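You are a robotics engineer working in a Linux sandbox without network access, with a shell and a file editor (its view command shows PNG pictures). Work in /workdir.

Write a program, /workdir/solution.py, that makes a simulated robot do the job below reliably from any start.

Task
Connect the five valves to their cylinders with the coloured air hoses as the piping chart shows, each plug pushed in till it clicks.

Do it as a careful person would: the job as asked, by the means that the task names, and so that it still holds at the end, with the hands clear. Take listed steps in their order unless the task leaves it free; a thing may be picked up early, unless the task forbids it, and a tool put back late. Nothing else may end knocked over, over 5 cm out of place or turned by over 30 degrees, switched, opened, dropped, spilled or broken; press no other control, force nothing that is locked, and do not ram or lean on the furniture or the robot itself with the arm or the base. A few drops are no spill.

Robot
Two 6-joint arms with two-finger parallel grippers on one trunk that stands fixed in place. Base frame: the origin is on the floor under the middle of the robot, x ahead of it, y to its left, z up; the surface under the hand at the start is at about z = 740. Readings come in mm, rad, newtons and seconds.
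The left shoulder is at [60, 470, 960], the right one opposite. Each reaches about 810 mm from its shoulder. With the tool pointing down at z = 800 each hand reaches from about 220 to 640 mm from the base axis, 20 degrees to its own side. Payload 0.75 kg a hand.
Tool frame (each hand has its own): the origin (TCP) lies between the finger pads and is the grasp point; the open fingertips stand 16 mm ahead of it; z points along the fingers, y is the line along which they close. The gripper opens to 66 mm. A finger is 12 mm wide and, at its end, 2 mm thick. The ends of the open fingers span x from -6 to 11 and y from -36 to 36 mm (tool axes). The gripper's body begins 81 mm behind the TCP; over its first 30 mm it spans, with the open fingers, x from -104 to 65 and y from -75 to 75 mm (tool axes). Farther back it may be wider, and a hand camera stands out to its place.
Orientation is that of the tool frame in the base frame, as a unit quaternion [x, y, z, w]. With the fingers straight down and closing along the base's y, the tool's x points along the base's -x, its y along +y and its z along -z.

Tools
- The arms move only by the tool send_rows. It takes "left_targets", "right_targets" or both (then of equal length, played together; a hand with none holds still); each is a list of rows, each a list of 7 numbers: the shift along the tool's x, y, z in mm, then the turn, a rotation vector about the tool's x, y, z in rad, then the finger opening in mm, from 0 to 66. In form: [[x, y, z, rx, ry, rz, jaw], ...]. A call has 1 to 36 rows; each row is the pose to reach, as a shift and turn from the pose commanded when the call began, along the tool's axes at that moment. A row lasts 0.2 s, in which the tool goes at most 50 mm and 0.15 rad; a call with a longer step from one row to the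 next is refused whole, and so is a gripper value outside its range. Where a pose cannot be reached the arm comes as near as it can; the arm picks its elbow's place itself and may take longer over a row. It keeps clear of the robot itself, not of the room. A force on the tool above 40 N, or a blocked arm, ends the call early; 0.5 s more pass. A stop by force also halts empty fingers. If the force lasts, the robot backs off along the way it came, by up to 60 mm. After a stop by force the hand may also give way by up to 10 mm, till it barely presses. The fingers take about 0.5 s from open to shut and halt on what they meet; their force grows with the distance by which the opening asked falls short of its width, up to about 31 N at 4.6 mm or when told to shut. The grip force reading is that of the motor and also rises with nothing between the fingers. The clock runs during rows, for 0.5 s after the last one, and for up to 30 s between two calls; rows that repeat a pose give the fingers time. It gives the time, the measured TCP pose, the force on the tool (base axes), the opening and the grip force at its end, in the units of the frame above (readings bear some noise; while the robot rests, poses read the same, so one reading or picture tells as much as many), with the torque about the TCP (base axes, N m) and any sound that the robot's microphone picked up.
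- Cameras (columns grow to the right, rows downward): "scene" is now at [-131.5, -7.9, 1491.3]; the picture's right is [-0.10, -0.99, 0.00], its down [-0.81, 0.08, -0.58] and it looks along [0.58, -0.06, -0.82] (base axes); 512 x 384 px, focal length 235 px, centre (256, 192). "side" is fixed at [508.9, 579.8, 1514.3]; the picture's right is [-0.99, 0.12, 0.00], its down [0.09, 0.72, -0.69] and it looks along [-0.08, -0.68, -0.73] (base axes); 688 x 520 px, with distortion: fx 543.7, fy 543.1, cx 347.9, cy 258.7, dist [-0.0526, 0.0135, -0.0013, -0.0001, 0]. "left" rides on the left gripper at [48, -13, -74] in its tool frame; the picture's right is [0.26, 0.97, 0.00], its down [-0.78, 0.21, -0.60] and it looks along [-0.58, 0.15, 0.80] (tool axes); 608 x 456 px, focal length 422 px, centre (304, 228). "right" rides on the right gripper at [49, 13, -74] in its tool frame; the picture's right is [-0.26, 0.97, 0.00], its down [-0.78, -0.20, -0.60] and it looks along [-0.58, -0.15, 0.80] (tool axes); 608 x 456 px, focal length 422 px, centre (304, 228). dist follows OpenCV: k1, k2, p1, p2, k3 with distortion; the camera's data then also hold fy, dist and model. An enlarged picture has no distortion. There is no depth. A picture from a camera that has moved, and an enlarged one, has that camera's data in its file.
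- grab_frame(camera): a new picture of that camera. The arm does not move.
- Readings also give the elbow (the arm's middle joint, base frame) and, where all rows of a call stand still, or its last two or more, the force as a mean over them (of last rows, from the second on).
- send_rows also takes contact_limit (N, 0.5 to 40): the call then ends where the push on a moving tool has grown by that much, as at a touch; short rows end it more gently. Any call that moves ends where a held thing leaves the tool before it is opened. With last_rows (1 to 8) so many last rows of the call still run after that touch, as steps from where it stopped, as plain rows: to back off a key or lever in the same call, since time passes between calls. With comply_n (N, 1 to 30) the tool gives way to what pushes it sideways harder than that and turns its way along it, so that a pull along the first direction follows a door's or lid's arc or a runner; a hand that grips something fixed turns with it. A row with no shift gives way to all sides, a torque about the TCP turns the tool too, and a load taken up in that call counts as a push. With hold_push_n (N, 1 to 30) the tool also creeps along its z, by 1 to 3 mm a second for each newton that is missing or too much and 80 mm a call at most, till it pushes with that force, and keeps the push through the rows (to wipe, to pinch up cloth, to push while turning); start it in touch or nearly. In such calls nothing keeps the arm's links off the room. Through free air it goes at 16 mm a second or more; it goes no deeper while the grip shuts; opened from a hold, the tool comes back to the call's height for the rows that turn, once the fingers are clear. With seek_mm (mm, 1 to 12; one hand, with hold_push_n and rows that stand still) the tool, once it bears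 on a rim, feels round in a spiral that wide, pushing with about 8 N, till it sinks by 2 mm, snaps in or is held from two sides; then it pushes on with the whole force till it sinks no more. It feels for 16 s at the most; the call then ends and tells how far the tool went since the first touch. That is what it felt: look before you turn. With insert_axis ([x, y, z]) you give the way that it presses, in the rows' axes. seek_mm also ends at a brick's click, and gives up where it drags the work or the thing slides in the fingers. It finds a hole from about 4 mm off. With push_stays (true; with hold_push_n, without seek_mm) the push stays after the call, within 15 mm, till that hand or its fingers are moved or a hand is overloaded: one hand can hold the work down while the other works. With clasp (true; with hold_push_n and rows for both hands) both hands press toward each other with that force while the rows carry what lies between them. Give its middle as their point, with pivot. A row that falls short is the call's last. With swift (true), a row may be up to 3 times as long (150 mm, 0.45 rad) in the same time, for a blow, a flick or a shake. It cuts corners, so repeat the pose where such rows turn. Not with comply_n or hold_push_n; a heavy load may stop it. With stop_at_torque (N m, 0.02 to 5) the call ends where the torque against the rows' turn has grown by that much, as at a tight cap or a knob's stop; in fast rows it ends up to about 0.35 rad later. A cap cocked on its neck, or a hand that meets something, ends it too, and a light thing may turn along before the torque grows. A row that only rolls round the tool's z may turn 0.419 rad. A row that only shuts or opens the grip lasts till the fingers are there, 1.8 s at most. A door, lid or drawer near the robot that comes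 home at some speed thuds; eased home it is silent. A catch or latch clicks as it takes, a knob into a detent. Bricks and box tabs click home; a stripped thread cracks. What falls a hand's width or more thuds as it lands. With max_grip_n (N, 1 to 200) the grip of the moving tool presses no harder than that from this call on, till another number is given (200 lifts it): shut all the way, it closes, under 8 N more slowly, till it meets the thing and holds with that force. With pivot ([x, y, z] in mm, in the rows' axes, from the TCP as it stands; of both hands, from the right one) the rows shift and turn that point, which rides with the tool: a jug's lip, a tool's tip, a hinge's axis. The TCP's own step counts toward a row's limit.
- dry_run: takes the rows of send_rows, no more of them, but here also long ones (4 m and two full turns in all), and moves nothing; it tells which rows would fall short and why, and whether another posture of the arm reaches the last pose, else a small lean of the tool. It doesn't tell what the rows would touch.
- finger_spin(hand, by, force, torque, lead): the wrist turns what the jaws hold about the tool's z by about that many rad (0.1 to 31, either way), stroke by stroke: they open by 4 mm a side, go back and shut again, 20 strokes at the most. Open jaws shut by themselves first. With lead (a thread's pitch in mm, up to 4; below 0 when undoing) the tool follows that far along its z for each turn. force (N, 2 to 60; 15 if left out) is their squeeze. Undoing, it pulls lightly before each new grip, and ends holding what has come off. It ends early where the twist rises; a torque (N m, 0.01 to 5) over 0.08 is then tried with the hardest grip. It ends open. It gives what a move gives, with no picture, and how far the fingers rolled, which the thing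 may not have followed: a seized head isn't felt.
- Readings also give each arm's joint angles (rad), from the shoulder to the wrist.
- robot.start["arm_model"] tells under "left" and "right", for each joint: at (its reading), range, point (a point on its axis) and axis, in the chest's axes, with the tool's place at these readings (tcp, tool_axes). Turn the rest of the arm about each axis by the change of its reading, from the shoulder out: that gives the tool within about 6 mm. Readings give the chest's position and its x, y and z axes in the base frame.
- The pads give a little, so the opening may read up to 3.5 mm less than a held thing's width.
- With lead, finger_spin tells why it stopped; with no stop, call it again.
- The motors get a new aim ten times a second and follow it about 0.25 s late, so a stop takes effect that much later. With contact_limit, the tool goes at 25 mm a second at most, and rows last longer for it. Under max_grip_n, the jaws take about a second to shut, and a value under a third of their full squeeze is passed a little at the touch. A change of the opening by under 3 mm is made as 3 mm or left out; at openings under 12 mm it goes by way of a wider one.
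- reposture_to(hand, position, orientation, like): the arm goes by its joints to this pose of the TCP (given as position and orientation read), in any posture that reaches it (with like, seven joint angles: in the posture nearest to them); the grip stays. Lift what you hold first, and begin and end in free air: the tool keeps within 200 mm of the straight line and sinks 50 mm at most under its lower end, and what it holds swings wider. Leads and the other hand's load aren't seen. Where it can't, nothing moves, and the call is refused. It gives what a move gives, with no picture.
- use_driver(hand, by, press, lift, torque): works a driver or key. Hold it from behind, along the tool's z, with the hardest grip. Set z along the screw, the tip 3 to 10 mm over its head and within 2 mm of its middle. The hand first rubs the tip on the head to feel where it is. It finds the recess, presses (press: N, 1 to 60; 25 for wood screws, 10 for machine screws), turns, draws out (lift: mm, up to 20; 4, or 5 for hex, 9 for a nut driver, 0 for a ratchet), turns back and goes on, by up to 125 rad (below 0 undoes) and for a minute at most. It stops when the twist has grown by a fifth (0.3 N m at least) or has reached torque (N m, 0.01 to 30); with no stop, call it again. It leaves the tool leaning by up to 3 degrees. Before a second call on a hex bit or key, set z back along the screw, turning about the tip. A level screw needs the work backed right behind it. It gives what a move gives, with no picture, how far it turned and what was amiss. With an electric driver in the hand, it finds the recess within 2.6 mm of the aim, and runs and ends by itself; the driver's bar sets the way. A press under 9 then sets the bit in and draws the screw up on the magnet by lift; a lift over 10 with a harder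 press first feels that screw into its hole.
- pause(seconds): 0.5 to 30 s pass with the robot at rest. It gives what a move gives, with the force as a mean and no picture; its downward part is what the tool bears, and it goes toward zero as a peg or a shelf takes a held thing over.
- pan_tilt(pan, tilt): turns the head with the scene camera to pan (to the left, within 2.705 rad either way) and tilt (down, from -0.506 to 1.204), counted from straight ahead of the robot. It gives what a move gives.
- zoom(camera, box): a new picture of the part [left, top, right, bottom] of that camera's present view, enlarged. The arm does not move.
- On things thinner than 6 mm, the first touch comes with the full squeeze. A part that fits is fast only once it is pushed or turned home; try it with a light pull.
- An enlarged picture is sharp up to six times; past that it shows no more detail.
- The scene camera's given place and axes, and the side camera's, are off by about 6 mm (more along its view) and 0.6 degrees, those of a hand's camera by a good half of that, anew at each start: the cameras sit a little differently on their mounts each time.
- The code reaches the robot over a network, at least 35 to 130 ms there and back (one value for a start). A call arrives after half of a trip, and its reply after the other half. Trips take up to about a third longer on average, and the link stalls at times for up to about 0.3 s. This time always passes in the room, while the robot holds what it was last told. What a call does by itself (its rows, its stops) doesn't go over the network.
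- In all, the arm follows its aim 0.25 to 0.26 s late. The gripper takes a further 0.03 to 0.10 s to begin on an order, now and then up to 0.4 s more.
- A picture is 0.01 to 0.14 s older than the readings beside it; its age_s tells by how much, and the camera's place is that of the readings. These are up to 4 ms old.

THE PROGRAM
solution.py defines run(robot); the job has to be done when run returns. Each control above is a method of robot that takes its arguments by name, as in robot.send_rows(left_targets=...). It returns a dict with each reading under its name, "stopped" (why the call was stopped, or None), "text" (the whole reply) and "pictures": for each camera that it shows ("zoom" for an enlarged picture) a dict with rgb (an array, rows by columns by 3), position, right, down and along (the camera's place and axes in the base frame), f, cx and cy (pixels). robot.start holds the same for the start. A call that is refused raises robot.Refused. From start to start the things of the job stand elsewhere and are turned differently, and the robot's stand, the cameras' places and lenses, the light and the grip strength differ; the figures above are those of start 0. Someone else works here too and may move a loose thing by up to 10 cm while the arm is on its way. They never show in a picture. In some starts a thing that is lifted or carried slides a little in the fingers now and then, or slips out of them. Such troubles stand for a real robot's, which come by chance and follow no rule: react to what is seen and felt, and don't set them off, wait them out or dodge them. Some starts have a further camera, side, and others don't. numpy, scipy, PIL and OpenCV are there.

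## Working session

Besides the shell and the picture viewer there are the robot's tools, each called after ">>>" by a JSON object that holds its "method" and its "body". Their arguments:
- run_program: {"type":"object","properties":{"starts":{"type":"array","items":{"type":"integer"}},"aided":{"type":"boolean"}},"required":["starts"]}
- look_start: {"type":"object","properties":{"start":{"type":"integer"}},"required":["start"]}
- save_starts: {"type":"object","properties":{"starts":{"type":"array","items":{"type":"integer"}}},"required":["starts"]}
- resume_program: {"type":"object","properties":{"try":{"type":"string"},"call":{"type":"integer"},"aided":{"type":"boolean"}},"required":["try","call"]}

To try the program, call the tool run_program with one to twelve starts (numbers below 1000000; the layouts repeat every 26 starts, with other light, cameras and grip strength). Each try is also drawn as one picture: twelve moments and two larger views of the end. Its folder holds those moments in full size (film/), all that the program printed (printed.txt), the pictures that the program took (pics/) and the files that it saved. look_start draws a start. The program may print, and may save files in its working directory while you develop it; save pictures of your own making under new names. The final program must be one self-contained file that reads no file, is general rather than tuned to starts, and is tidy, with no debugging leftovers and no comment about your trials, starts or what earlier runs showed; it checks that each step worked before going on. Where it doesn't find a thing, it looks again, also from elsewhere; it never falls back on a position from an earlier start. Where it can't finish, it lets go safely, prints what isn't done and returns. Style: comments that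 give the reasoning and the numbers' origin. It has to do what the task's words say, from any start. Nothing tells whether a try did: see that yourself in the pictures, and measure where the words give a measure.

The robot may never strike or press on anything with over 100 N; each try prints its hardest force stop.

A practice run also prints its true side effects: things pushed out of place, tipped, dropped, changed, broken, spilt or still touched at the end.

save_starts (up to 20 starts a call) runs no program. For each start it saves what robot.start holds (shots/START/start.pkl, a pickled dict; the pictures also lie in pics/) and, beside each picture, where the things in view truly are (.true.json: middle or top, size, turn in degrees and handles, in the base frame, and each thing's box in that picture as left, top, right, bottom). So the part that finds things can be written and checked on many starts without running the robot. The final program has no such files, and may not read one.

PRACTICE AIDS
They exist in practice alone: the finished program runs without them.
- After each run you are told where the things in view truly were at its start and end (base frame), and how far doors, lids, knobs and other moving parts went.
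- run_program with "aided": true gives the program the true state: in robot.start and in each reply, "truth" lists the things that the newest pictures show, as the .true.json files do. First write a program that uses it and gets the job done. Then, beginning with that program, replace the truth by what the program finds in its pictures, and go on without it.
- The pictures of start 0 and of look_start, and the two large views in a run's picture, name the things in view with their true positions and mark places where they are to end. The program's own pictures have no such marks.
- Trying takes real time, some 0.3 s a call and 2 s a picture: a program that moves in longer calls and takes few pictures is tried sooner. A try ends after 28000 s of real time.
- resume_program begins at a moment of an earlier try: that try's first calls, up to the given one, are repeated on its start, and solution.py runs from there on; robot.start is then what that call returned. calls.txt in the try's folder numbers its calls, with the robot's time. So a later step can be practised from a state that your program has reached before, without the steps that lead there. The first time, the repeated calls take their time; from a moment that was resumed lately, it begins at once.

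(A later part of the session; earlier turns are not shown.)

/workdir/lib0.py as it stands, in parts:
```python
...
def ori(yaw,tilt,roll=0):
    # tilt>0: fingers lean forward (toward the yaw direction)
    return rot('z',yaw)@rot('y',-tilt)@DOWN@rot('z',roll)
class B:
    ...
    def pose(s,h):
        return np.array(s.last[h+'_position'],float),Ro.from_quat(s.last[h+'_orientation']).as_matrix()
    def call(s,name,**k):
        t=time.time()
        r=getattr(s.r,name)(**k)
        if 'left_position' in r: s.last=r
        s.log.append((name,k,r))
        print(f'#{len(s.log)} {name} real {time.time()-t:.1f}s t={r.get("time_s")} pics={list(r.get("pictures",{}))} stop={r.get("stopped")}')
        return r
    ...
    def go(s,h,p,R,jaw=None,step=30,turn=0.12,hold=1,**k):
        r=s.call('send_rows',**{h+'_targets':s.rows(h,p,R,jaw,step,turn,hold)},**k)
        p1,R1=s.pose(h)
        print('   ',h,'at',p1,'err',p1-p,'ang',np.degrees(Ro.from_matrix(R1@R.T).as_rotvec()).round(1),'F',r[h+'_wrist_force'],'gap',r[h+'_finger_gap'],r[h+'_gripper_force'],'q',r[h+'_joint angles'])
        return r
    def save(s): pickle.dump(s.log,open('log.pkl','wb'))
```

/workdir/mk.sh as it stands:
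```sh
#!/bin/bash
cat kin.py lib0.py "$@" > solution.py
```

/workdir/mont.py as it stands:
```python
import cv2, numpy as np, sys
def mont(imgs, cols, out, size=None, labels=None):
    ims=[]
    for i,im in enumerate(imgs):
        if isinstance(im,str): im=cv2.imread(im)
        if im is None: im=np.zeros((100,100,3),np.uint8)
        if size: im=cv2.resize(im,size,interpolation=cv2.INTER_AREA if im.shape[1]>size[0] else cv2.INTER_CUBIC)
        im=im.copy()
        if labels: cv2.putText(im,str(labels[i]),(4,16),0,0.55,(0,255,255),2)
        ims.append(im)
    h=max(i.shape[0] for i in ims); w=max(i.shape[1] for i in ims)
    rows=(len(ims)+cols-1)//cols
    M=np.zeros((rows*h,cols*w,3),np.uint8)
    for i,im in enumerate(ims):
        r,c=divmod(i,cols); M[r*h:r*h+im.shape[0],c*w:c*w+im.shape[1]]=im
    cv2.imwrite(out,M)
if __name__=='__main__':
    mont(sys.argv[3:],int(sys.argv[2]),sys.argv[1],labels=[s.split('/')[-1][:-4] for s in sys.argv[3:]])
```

View /workdir/v/b.png

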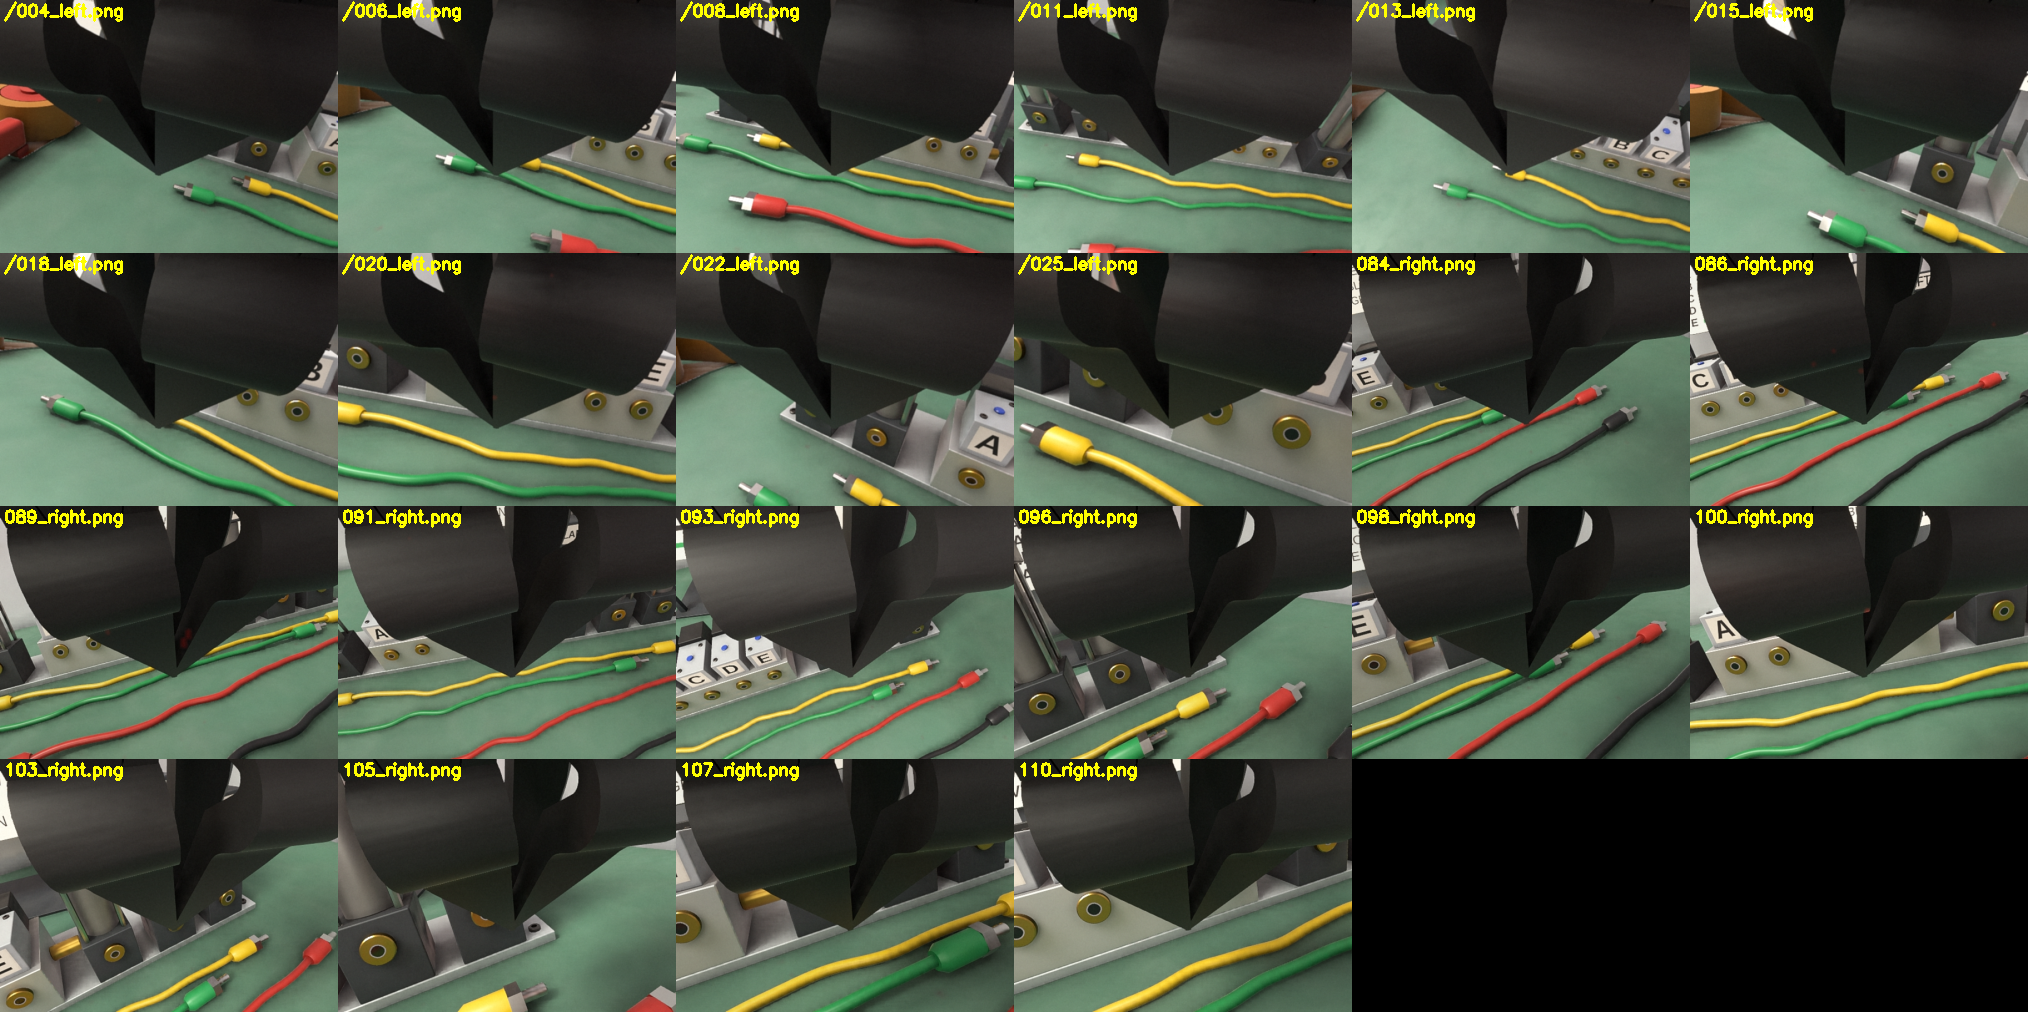

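```bash
cd /workdir; cat >> lib0.py <<'E'
def tplugs(r,col):
    return [t for t in r['truth'] if t['name']==col+' hose plug']
def show(b,col):
    print('    truth',[(t['centre'],t['yaw'],t['tilt']) for t in tplugs(b.last,col)])
E
cat > e1.py <<'E'
def run(robot):
    b=B(robot)
    a=np.radians(86);u=np.array([np.cos(a),np.sin(a),0]);P=np.array([325,239,748.])-9*u
    R=ori(86,38)
    b.go('left',P+[0,0,150],ori(86,20),jaw=40,hold=2); b.call('grab_frame',camera='left')
    b.go('left',P+[0,0,70]-u*10,R,jaw=36,hold=2); b.call('grab_frame',camera='left')
    b.go('left',P+[0,0,35]-u*3,R,hold=2); b.call('grab_frame',camera='left')
    b.go('left',P+[0,0,-2]-u*3,R,hold=1,step=4,contact_limit=8); b.call('grab_frame',camera='left')
    print(b.last['text'])
    b.call('zoom',camera='side',box=[380,350,520,480])
    b.call('zoom',camera='scene',box=[140,180,220,240])
    show(b,'blue')
    b.save()
E
./mk.sh e1.py
```

```text
(no output)
```

>>> {"method": "run_program", "body": {"starts": [0], "aided": true}}

```text
start 0: the program ran to its end; ended at 9 s after 10 calls; force stops 0; side effects: none; picture: runs/006_start0/film.png
truly, at the start (base frame, mm): red air hose middle [429.0, -146.0, 745.0]; red hose plug middle [398.0, 78.0, 748.0], turned -173.0 degrees; red hose plug middle [460.0, -370.0, 748.0], turned -173.0 degrees; blue air hose middle [310.0, 13.0, 745.0]; blue hose plug middle [325.0, 239.0, 748.0], turned -5.0 degrees; blue hose plug middle [298.0, -213.0, 748.0], turned 176.0 degrees; yellow air hose middle [503.0, -91.0, 745.0]; yellow hose plug middle [508.0, 136.0, 748.0], turned 179.0 degrees; yellow hose plug middle [498.0, -317.0, 748.0], turned 178.0 degrees; black air hose middle [366.0, -151.0, 745.0]; black hose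 plug middle [327.0, 72.0, 748.0], turned -173.0 degrees; black hose plug middle [408.0, -373.0, 748.0], turned -171.0 degrees; green air hose middle [472.0, -29.0, 745.0]; green hose plug middle [460.0, 197.0, 748.0], turned -178.0 degrees; green hose plug middle [482.0, -255.0, 748.0], turned -178.0 degrees
truly, at the end (base frame, mm): red air hose middle [429.0, -146.0, 745.0]; red hose plug middle [398.0, 78.0, 748.0], turned -173.0 degrees; red hose plug middle [460.0, -370.0, 748.0], turned -173.0 degrees; blue air hose middle [310.0, 13.0, 745.0]; blue hose plug middle [325.0, 239.0, 748.0], turned -5.0 degrees; blue hose plug middle [298.0, -213.0, 748.0], turned 176.0 degrees; yellow air hose middle [503.0, -91.0, 745.0]; yellow hose plug middle [508.0, 136.0, 748.0], turned 179.0 degrees; yellow hose plug middle [498.0, -317.0, 748.0], turned 178.0 degrees; black air hose middle [366.0, -151.0, 745.0]; black hose plug middle [327.0, 72.0, 748.0], turned -173.0 degrees; black hose plug middle [408.0, -373.0, 748.0], turned -171.0 degrees; green air hose middle [472.0, -29.0, 745.0]; green hose plug middle [460.0, 197.0, 748.0], turned -178.0 degrees; green hose plug middle [482.0, -255.0, 748.0], turned -178.0 degrees; red tape gun middle [459.0, 427.0, 769.0], turned 5.0 degrees
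#1 send_rows real 2.0s t=3.6 pics=[] stop=None
    left at [324.4 228.2 902.8] err [ 0.028 -1.822  4.8  ] ang [-0.8  0.2 -0.3] F [0.5, -1.3, 3.7] gap 40.0 0.0 q [0.867, 0.272, 0.0, 1.791, -0.236, 1.33, 2.449]
#2 grab_frame real 0.6s t=None pics=['left'] stop=None
#3 send_rows real 0.7s t=5.3 pics=[] stop=None
    left at [323.6 222.1 815.3] err [-0.075  2.054 -2.7  ] ang [-0.  -0.1  0.2] F [-3.1, 5.5, 1.2] gap 35.9 0.0 q [0.967, 0.621, 0.0, 1.663, -0.398, 1.419, 2.648]
#4 grab_frame real 0.9s t=None pics=['left'] stop=None
#5 send_rows real 0.9s t=6.7 pics=[] stop=None
    left at [324.8 223.8 785.5] err [ 0.637 -3.229  2.5  ] ang [-0.2 -0.4  0.1] F [0.1, -1.8, 2.9] gap 35.9 0.1 q [0.965, 0.684, 0.0, 1.67, -0.408, 1.347, 2.676]
#6 grab_frame real 0.6s t=None pics=['left'] stop=None
#7 send_rows real 1.2s t=9.2 pics=[] stop=stopped in row 9 (left hand): the force on the tool changed by as much as was asked; the commanded pose now lies on the row's line, as far along as the tool got
    left at [323.4 227.  760.3] err [-0.763 -0.029 14.3  ] ang [ 0.5 -0.4  0.1] F [-1.0, 2.1, 0.9] gap 36.1 0.1 q [0.965, 0.744, 0.0, 1.67, -0.417, 1.304, 2.7]
#8 grab_frame real 0.5s t=None pics=['left'] stop=None
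time_s: 9.2
left_position: [323.4, 227.0, 760.3]
left_orientation: [-0.645, 0.689, 0.223, 0.243]
left_wrist_force: [-1.0, 2.1, 0.9]
left_ft_torque: [-0.22, -0.17, -0.12]
left_finger_gap: 36.1
left_gripper_force: 0.1
left_joint angles: [0.965, 0.744, 0.0, 1.67, -0.417, 1.304, 2.7]
left_elbow: [200.9, 267.2, 1140.8]
right_position: [303.5, -182.6, 1119.7]
right_orientation: [-0.001, 1.0, -0.006, -0.002]
right_wrist_force: [-0.5, -0.6, 0.3]
right_ft_torque: [-0.07, -0.03, 0.0]
right_finger_gap: 66.0
right_gripper_force: 0.1
right_joint angles: [0.869, 0.091, 0.0, 1.257, -0.002, 1.806, 0.866]
right_elbow: [116.1, -404.0, 1253.2]
left joints allow a turn about the tool's z of: [5.76, -0.349]
chest position: [0.0, 0.1, 960.0]
chest axes: [[1.0, 0.0, 0.0], [0.0, 1.0, 0.0], [0.0, 0.0, 1.0]]
head pan, tilt: [-0.105, 0.953]
stopped in row 9 (left hand): the force on the tool changed by as much as was asked; the commanded pose now lies on the row's line, as far along as the tool got
#9 zoom real 0.8s t=None pics=['zoom'] stop=None
#10 zoom real 0.4s t=None pics=['zoom'] stop=None
    truth [([325.0, 239.0, 748.0], -5.0, 90), ([298.0, -213.0, 748.0], 176.0, 90)]
```

```bash
cd /workdir; cat > last.py <<'E'
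import sys,glob,cv2
from mont import mont
d=sorted(glob.glob('runs/*'))[-1] if len(sys.argv)<4 else sys.argv[3]
f=[x for x in sorted(glob.glob(d+'/pics/*.png')) if '/000_' not in x]
f=f[-int(sys.argv[1]):]
cols=int(sys.argv[2]);w=min(608,1824//cols)
def ld(x):
    im=cv2.imread(x)
    return im[::-1,::-1] if ('left' in x or 'right' in x) else im
mont([ld(x) for x in f],cols,'v/a.png',size=(w,w*3//4),labels=[x.split('/')[-1][:-4] for x in f]);print(d)
E
python3 last.py 6 3
```

```text
runs/006_start0
```

View /workdir/v/a.png

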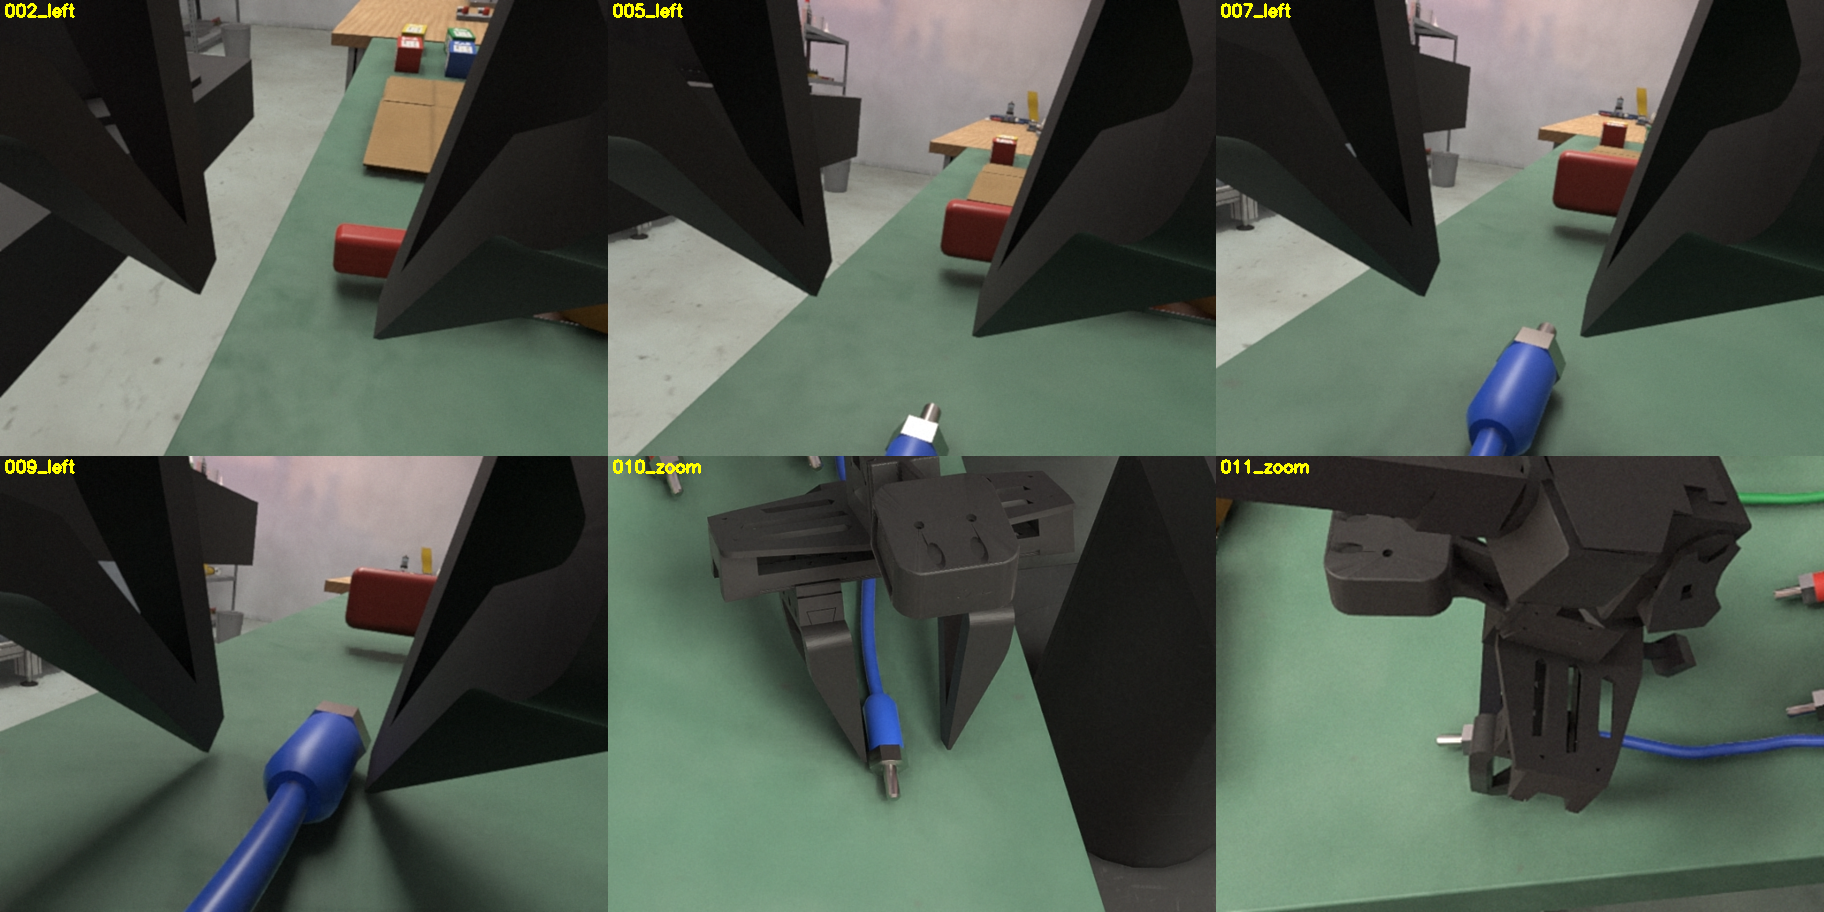

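```bash
cd /workdir; cat > e1.py <<'E'
def run(robot):
    b=B(robot)
    R=ori(86,38)
    b.go('left',[328,219,775],R,hold=2)
    b.go('left',[328,219,745],R,hold=1,step=4,contact_limit=8); b.call('grab_frame',camera='left')
    b.call('send_rows',left_targets=[[0,0,0,0,0,0,0]]*2);b.jaw['left']=0
    print(b.last['left_finger_gap'],b.last['left_gripper_force'],b.pose('left')[0])
    b.call('grab_frame',camera='left');show(b,'blue')
    b.go('left',[328,219,830],R,hold=2);b.call('grab_frame',camera='left');show(b,'blue')
    b.call('zoom',camera='side',box=[380,330,520,460])
    b.go('left',[400,100,830],ori(45,38),hold=2);b.call('grab_frame',camera='left');show(b,'blue')
    b.go('left',[440,15,810],ori(0,38),hold=2);b.call('grab_frame',camera='left');show(b,'blue')
    b.go('left',[470,10,785],ori(0,38),hold=2);b.call('grab_frame',camera='left');show(b,'blue')
    b.call('zoom',camera='side',box=[240,200,480,400])
    b.call('zoom',camera='scene',box=[170,130,340,240])
    b.save()
E
./mk.sh e1.py
```

```text
(no output)
```

>>> {"method": "resume_program", "body": {"try": "006_start0", "call": 7, "aided": true}}

```text
start 0: the program ran to its end; ended at 22 s after 16 calls; force stops 0; side effects: blue hose a is still touched; picture: runs/007_start0/film.png
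truly, at the start (base frame, mm): red air hose middle [429.0, -146.0, 745.0]; red hose plug middle [398.0, 78.0, 748.0], turned -173.0 degrees; red hose plug middle [460.0, -370.0, 748.0], turned -173.0 degrees; blue air hose middle [310.0, 13.0, 745.0]; blue hose plug middle [325.0, 239.0, 748.0], turned -5.0 degrees; blue hose plug middle [298.0, -213.0, 748.0], turned 176.0 degrees; yellow air hose middle [503.0, -91.0, 745.0]; yellow hose plug middle [508.0, 136.0, 748.0], turned 179.0 degrees; yellow hose plug middle [498.0, -317.0, 748.0], turned 178.0 degrees; black air hose middle [366.0, -151.0, 745.0]; black hose plug middle [327.0, 72.0, 748.0], turned -173.0 degrees; black hose plug middle [408.0, -373.0, 748.0], turned -171.0 degrees; green air hose middle [472.0, -29.0, 745.0]; green hose plug middle [460.0, 197.0, 748.0], turned -178.0 degrees; green hose plug middle [482.0, -255.0, 748.0], turned -178.0 degrees
truly, at the end (base frame, mm): red air hose middle [429.0, -146.0, 745.0]; red hose plug middle [398.0, 78.0, 748.0], turned -173.0 degrees; red hose plug middle [460.0, -370.0, 748.0], turned -173.0 degrees; blue air hose middle [331.0, -95.0, 751.0]; blue hose plug middle [491.0, 24.0, 769.0], turned -105.0 degrees; blue hose plug middle [279.0, -300.0, 747.0], turned -174.0 degrees; yellow air hose middle [503.0, -91.0, 745.0]; yellow hose plug middle [508.0, 136.0, 748.0], turned 179.0 degrees; yellow hose plug middle [498.0, -317.0, 748.0], turned 178.0 degrees; black air hose middle [366.0, -151.0, 745.0]; black hose plug middle [327.0, 72.0, 748.0], turned -173.0 degrees; black hose plug middle [408.0, -373.0, 748.0], turned -171.0 degrees; green air hose middle [472.0, -29.0, 745.0]; green hose plug middle [460.0, 197.0, 748.0], turned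 -178.0 degrees; green hose plug middle [482.0, -255.0, 748.0], turned -178.0 degrees; piping chart middle [801.0, -96.0, 940.0], turned -104.0 degrees
#1 send_rows real 0.9s t=10.3 pics=[] stop=None
    left at [324.8 224.1 768. ] err [-3.2  5.1 -7. ] ang [ 1.1  1.2 -0.2] F [-0.4, 0.5, -5.3] gap 35.9 0.1 q [0.962, 0.744, 0.0, 1.641, -0.405, 1.351, 2.662]
#2 send_rows real 1.3s t=12.2 pics=[] stop=stopped in row 7 (left hand): the force on the tool changed by as much as was asked; the commanded pose now lies on the row's line, as far along as the tool got
    left at [329.8 217.1 760.3] err [ 1.8 -1.9 15.3] ang [-0.3 -0.4  0.6] F [1.0, -2.6, 2.6] gap 35.6 0.0 q [0.962, 0.763, 0.0, 1.62, -0.407, 1.323, 2.691]
#3 grab_frame real 1.0s t=None pics=['left'] stop=None
#4 send_rows real 1.2s t=13.5 pics=[] stop=None
14.0 30.8 [329.8 216.9 760. ]
#5 grab_frame real 0.5s t=None pics=['left'] stop=None
    truth [([324.0, 239.0, 748.0], -162.0, 90), ([297.0, -213.0, 748.0], 176.0, 90)]
#6 send_rows real 2.1s t=15.1 pics=[] stop=None
    left at [327.2 220.8 822.9] err [-0.8  1.8 -7.1] ang [ 0.8  0.8 -0.1] F [1.0, -1.8, -6.0] gap 14.0 30.6 q [0.962, 0.623, 0.0, 1.634, -0.396, 1.457, 2.62]
#7 grab_frame real 0.6s t=None pics=['left'] stop=None
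    truth [([321.0, 243.0, 811.0], 153.0, 91), ([298.0, -202.0, 748.0], -3.0, 90)]
#8 zoom real 0.8s t=None pics=['zoom'] stop=None
#9 send_rows real 3.0s t=17.4 pics=[] stop=None
    left at [400.9 103.6 839. ] err [0.9 3.6 9. ] ang [-0.8 -0.4  0.6] F [-4.7, 7.3, 1.6] gap 14.0 30.6 q [1.059, 0.77, 0.0, 1.276, -0.649, 1.349, 2.089]
#10 grab_frame real 1.1s t=None pics=['left'] stop=None
    truth [([410.0, 126.0, 823.0], -92.0, 88), ([285.0, -281.0, 747.0], 179.0, 90)]
#11 send_rows real 3.7s t=19.9 pics=[] stop=None
    left at [436.8  12.9 811.9] err [-3.2 -2.1  1.9] ang [ 0.3 -0.  -0.5] F [-5.3, 7.5, 3.1] gap 14.0 31.5 q [1.065, 0.834, 0.0, 1.253, -0.785, 0.866, 1.522]
#12 grab_frame real 0.7s t=None pics=['left'] stop=None
    truth [([457.0, 26.0, 796.0], -111.0, 89), ([281.0, -300.0, 747.0], -171.0, 90)]
#13 send_rows real 1.6s t=21.4 pics=[] stop=None
    left at [471.   10.7 785.1] err [1.  0.7 0.1] ang [-0.1 -0.2  0.3] F [-6.7, 9.3, 4.2] gap 14.0 31.2 q [1.011, 0.951, 0.0, 1.121, -0.773, 0.845, 1.48]
#14 grab_frame real 0.5s t=None pics=['left'] stop=None
    truth [([491.0, 24.0, 769.0], -105.0, 89), ([279.0, -300.0, 747.0], -174.0, 90)]
#15 zoom real 0.7s t=None pics=['zoom'] stop=None
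#16 zoom real 0.4s t=None pics=['zoom'] stop=None
```

```bash
cd /workdir; python3 last.py 9 3
```

```text
runs/007_start0
```

View /workdir/v/a.png

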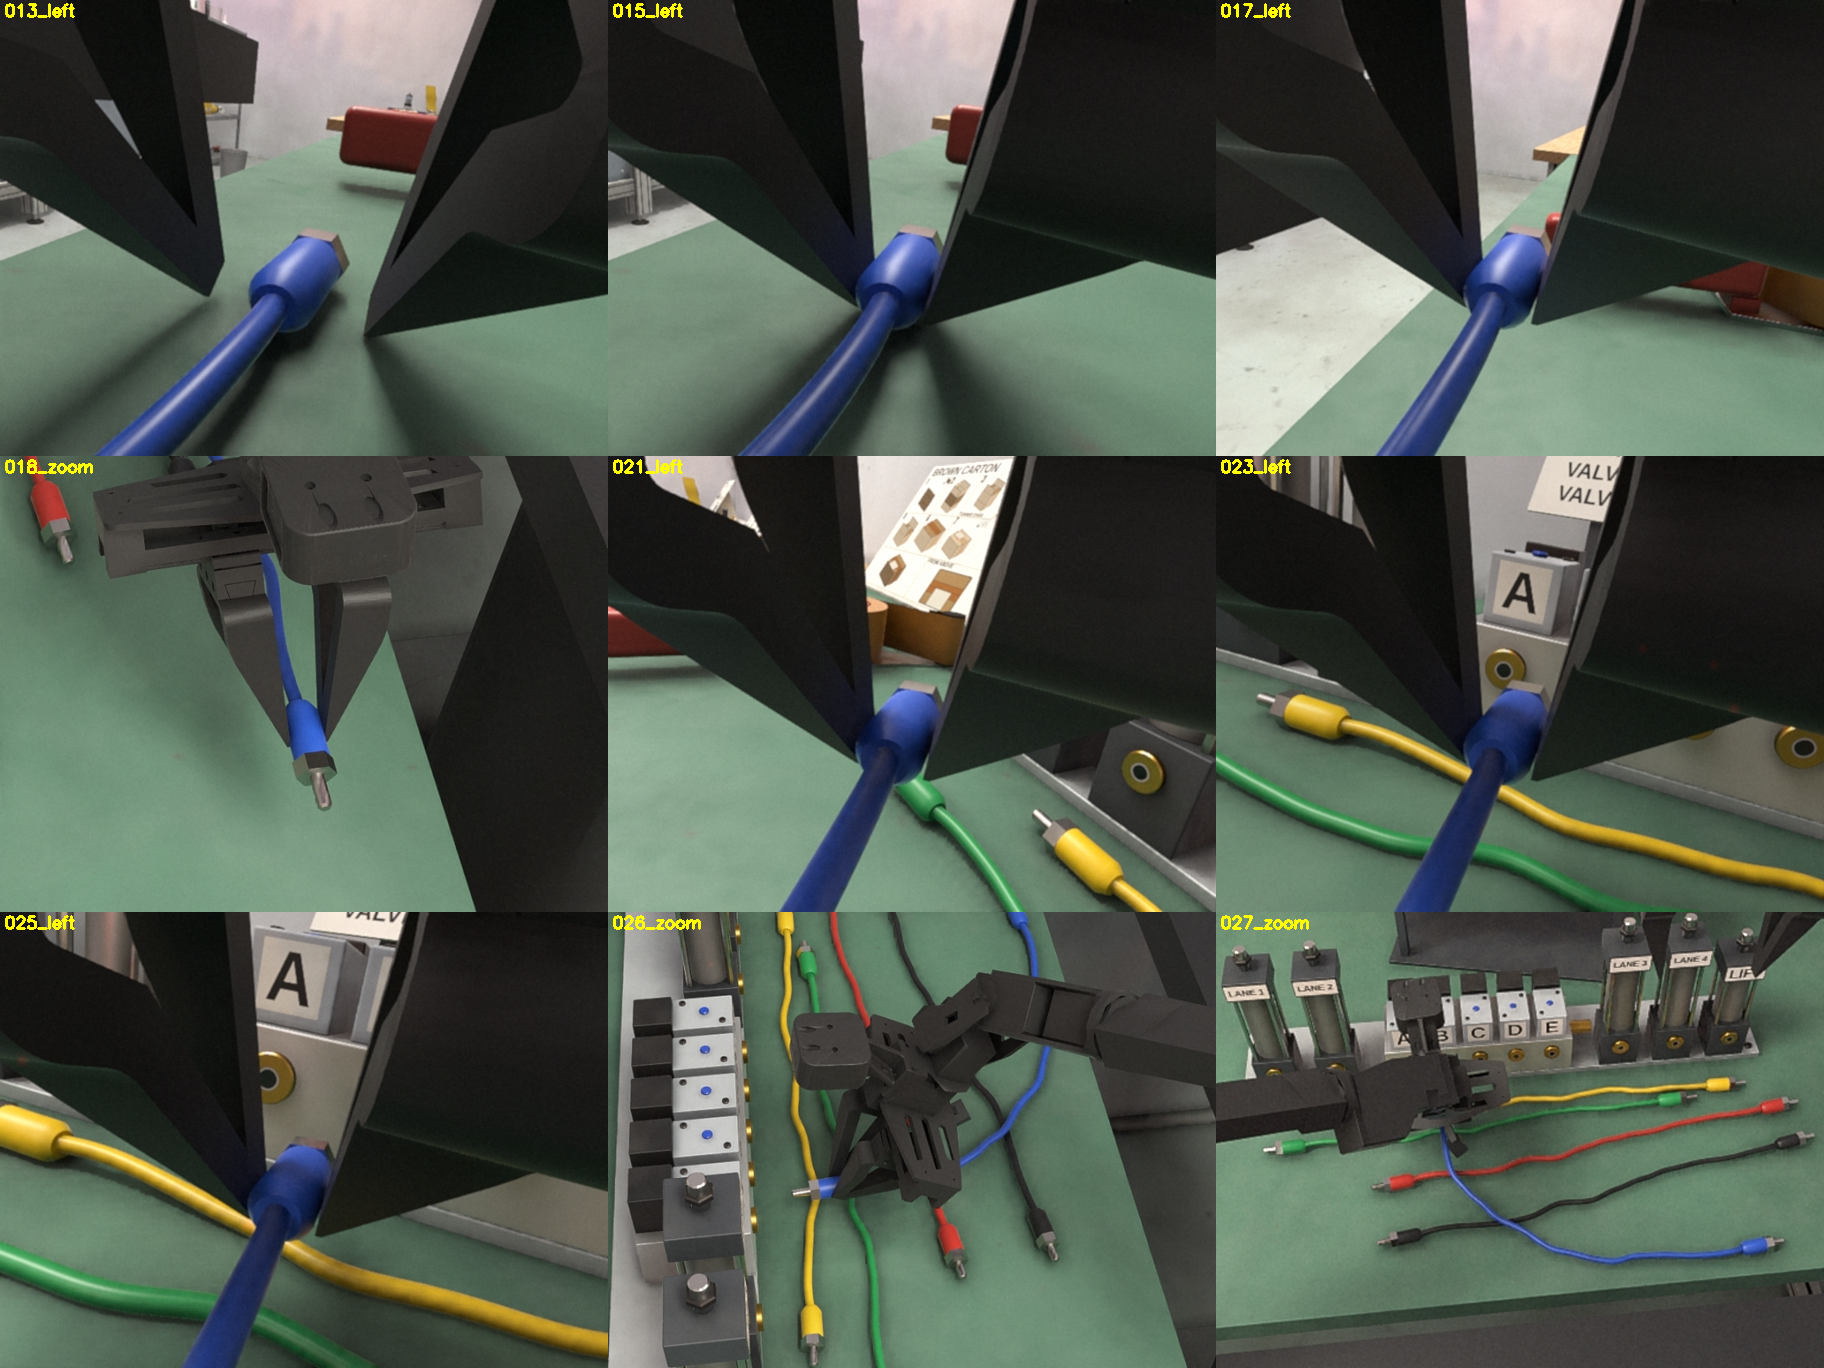

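```bash
cd /workdir; ls runs/005_start0/pics | tail -4; python3 -c "
import cv2,numpy as np,glob
f=sorted(glob.glob('runs/005_start0/pics/*zoom.png'))
a=cv2.imread(f[0]);b=cv2.imread(f[1]);print(a.shape,b.shape)
a=cv2.resize(a,None,fx=2,fy=2,interpolation=cv2.INTER_CUBIC);b=cv2.resize(b,None,fx=2,fy=2,interpolation=cv2.INTER_CUBIC)[:,300:1250]
M=np.zeros((1040,1024+950,3),np.uint8);M[:768,:1024]=a;M[:,1024:]=b
cv2.imwrite('v/a.png',M)"
```

```text
113_zoom.json
113_zoom.png
114_zoom.json
114_zoom.png
(384, 512, 3) (516, 688, 3)Traceback (most recent call last):
  File "<string>", line 6, in <module>
    M=np.zeros((1040,1024+950,3),np.uint8);M[:768,:1024]=a;M[:,1024:]=b
                                                           ~^^^^^^^^^
ValueError: could not broadcast input array from shape (1032,950,3) into shape (1040,950,3)
```

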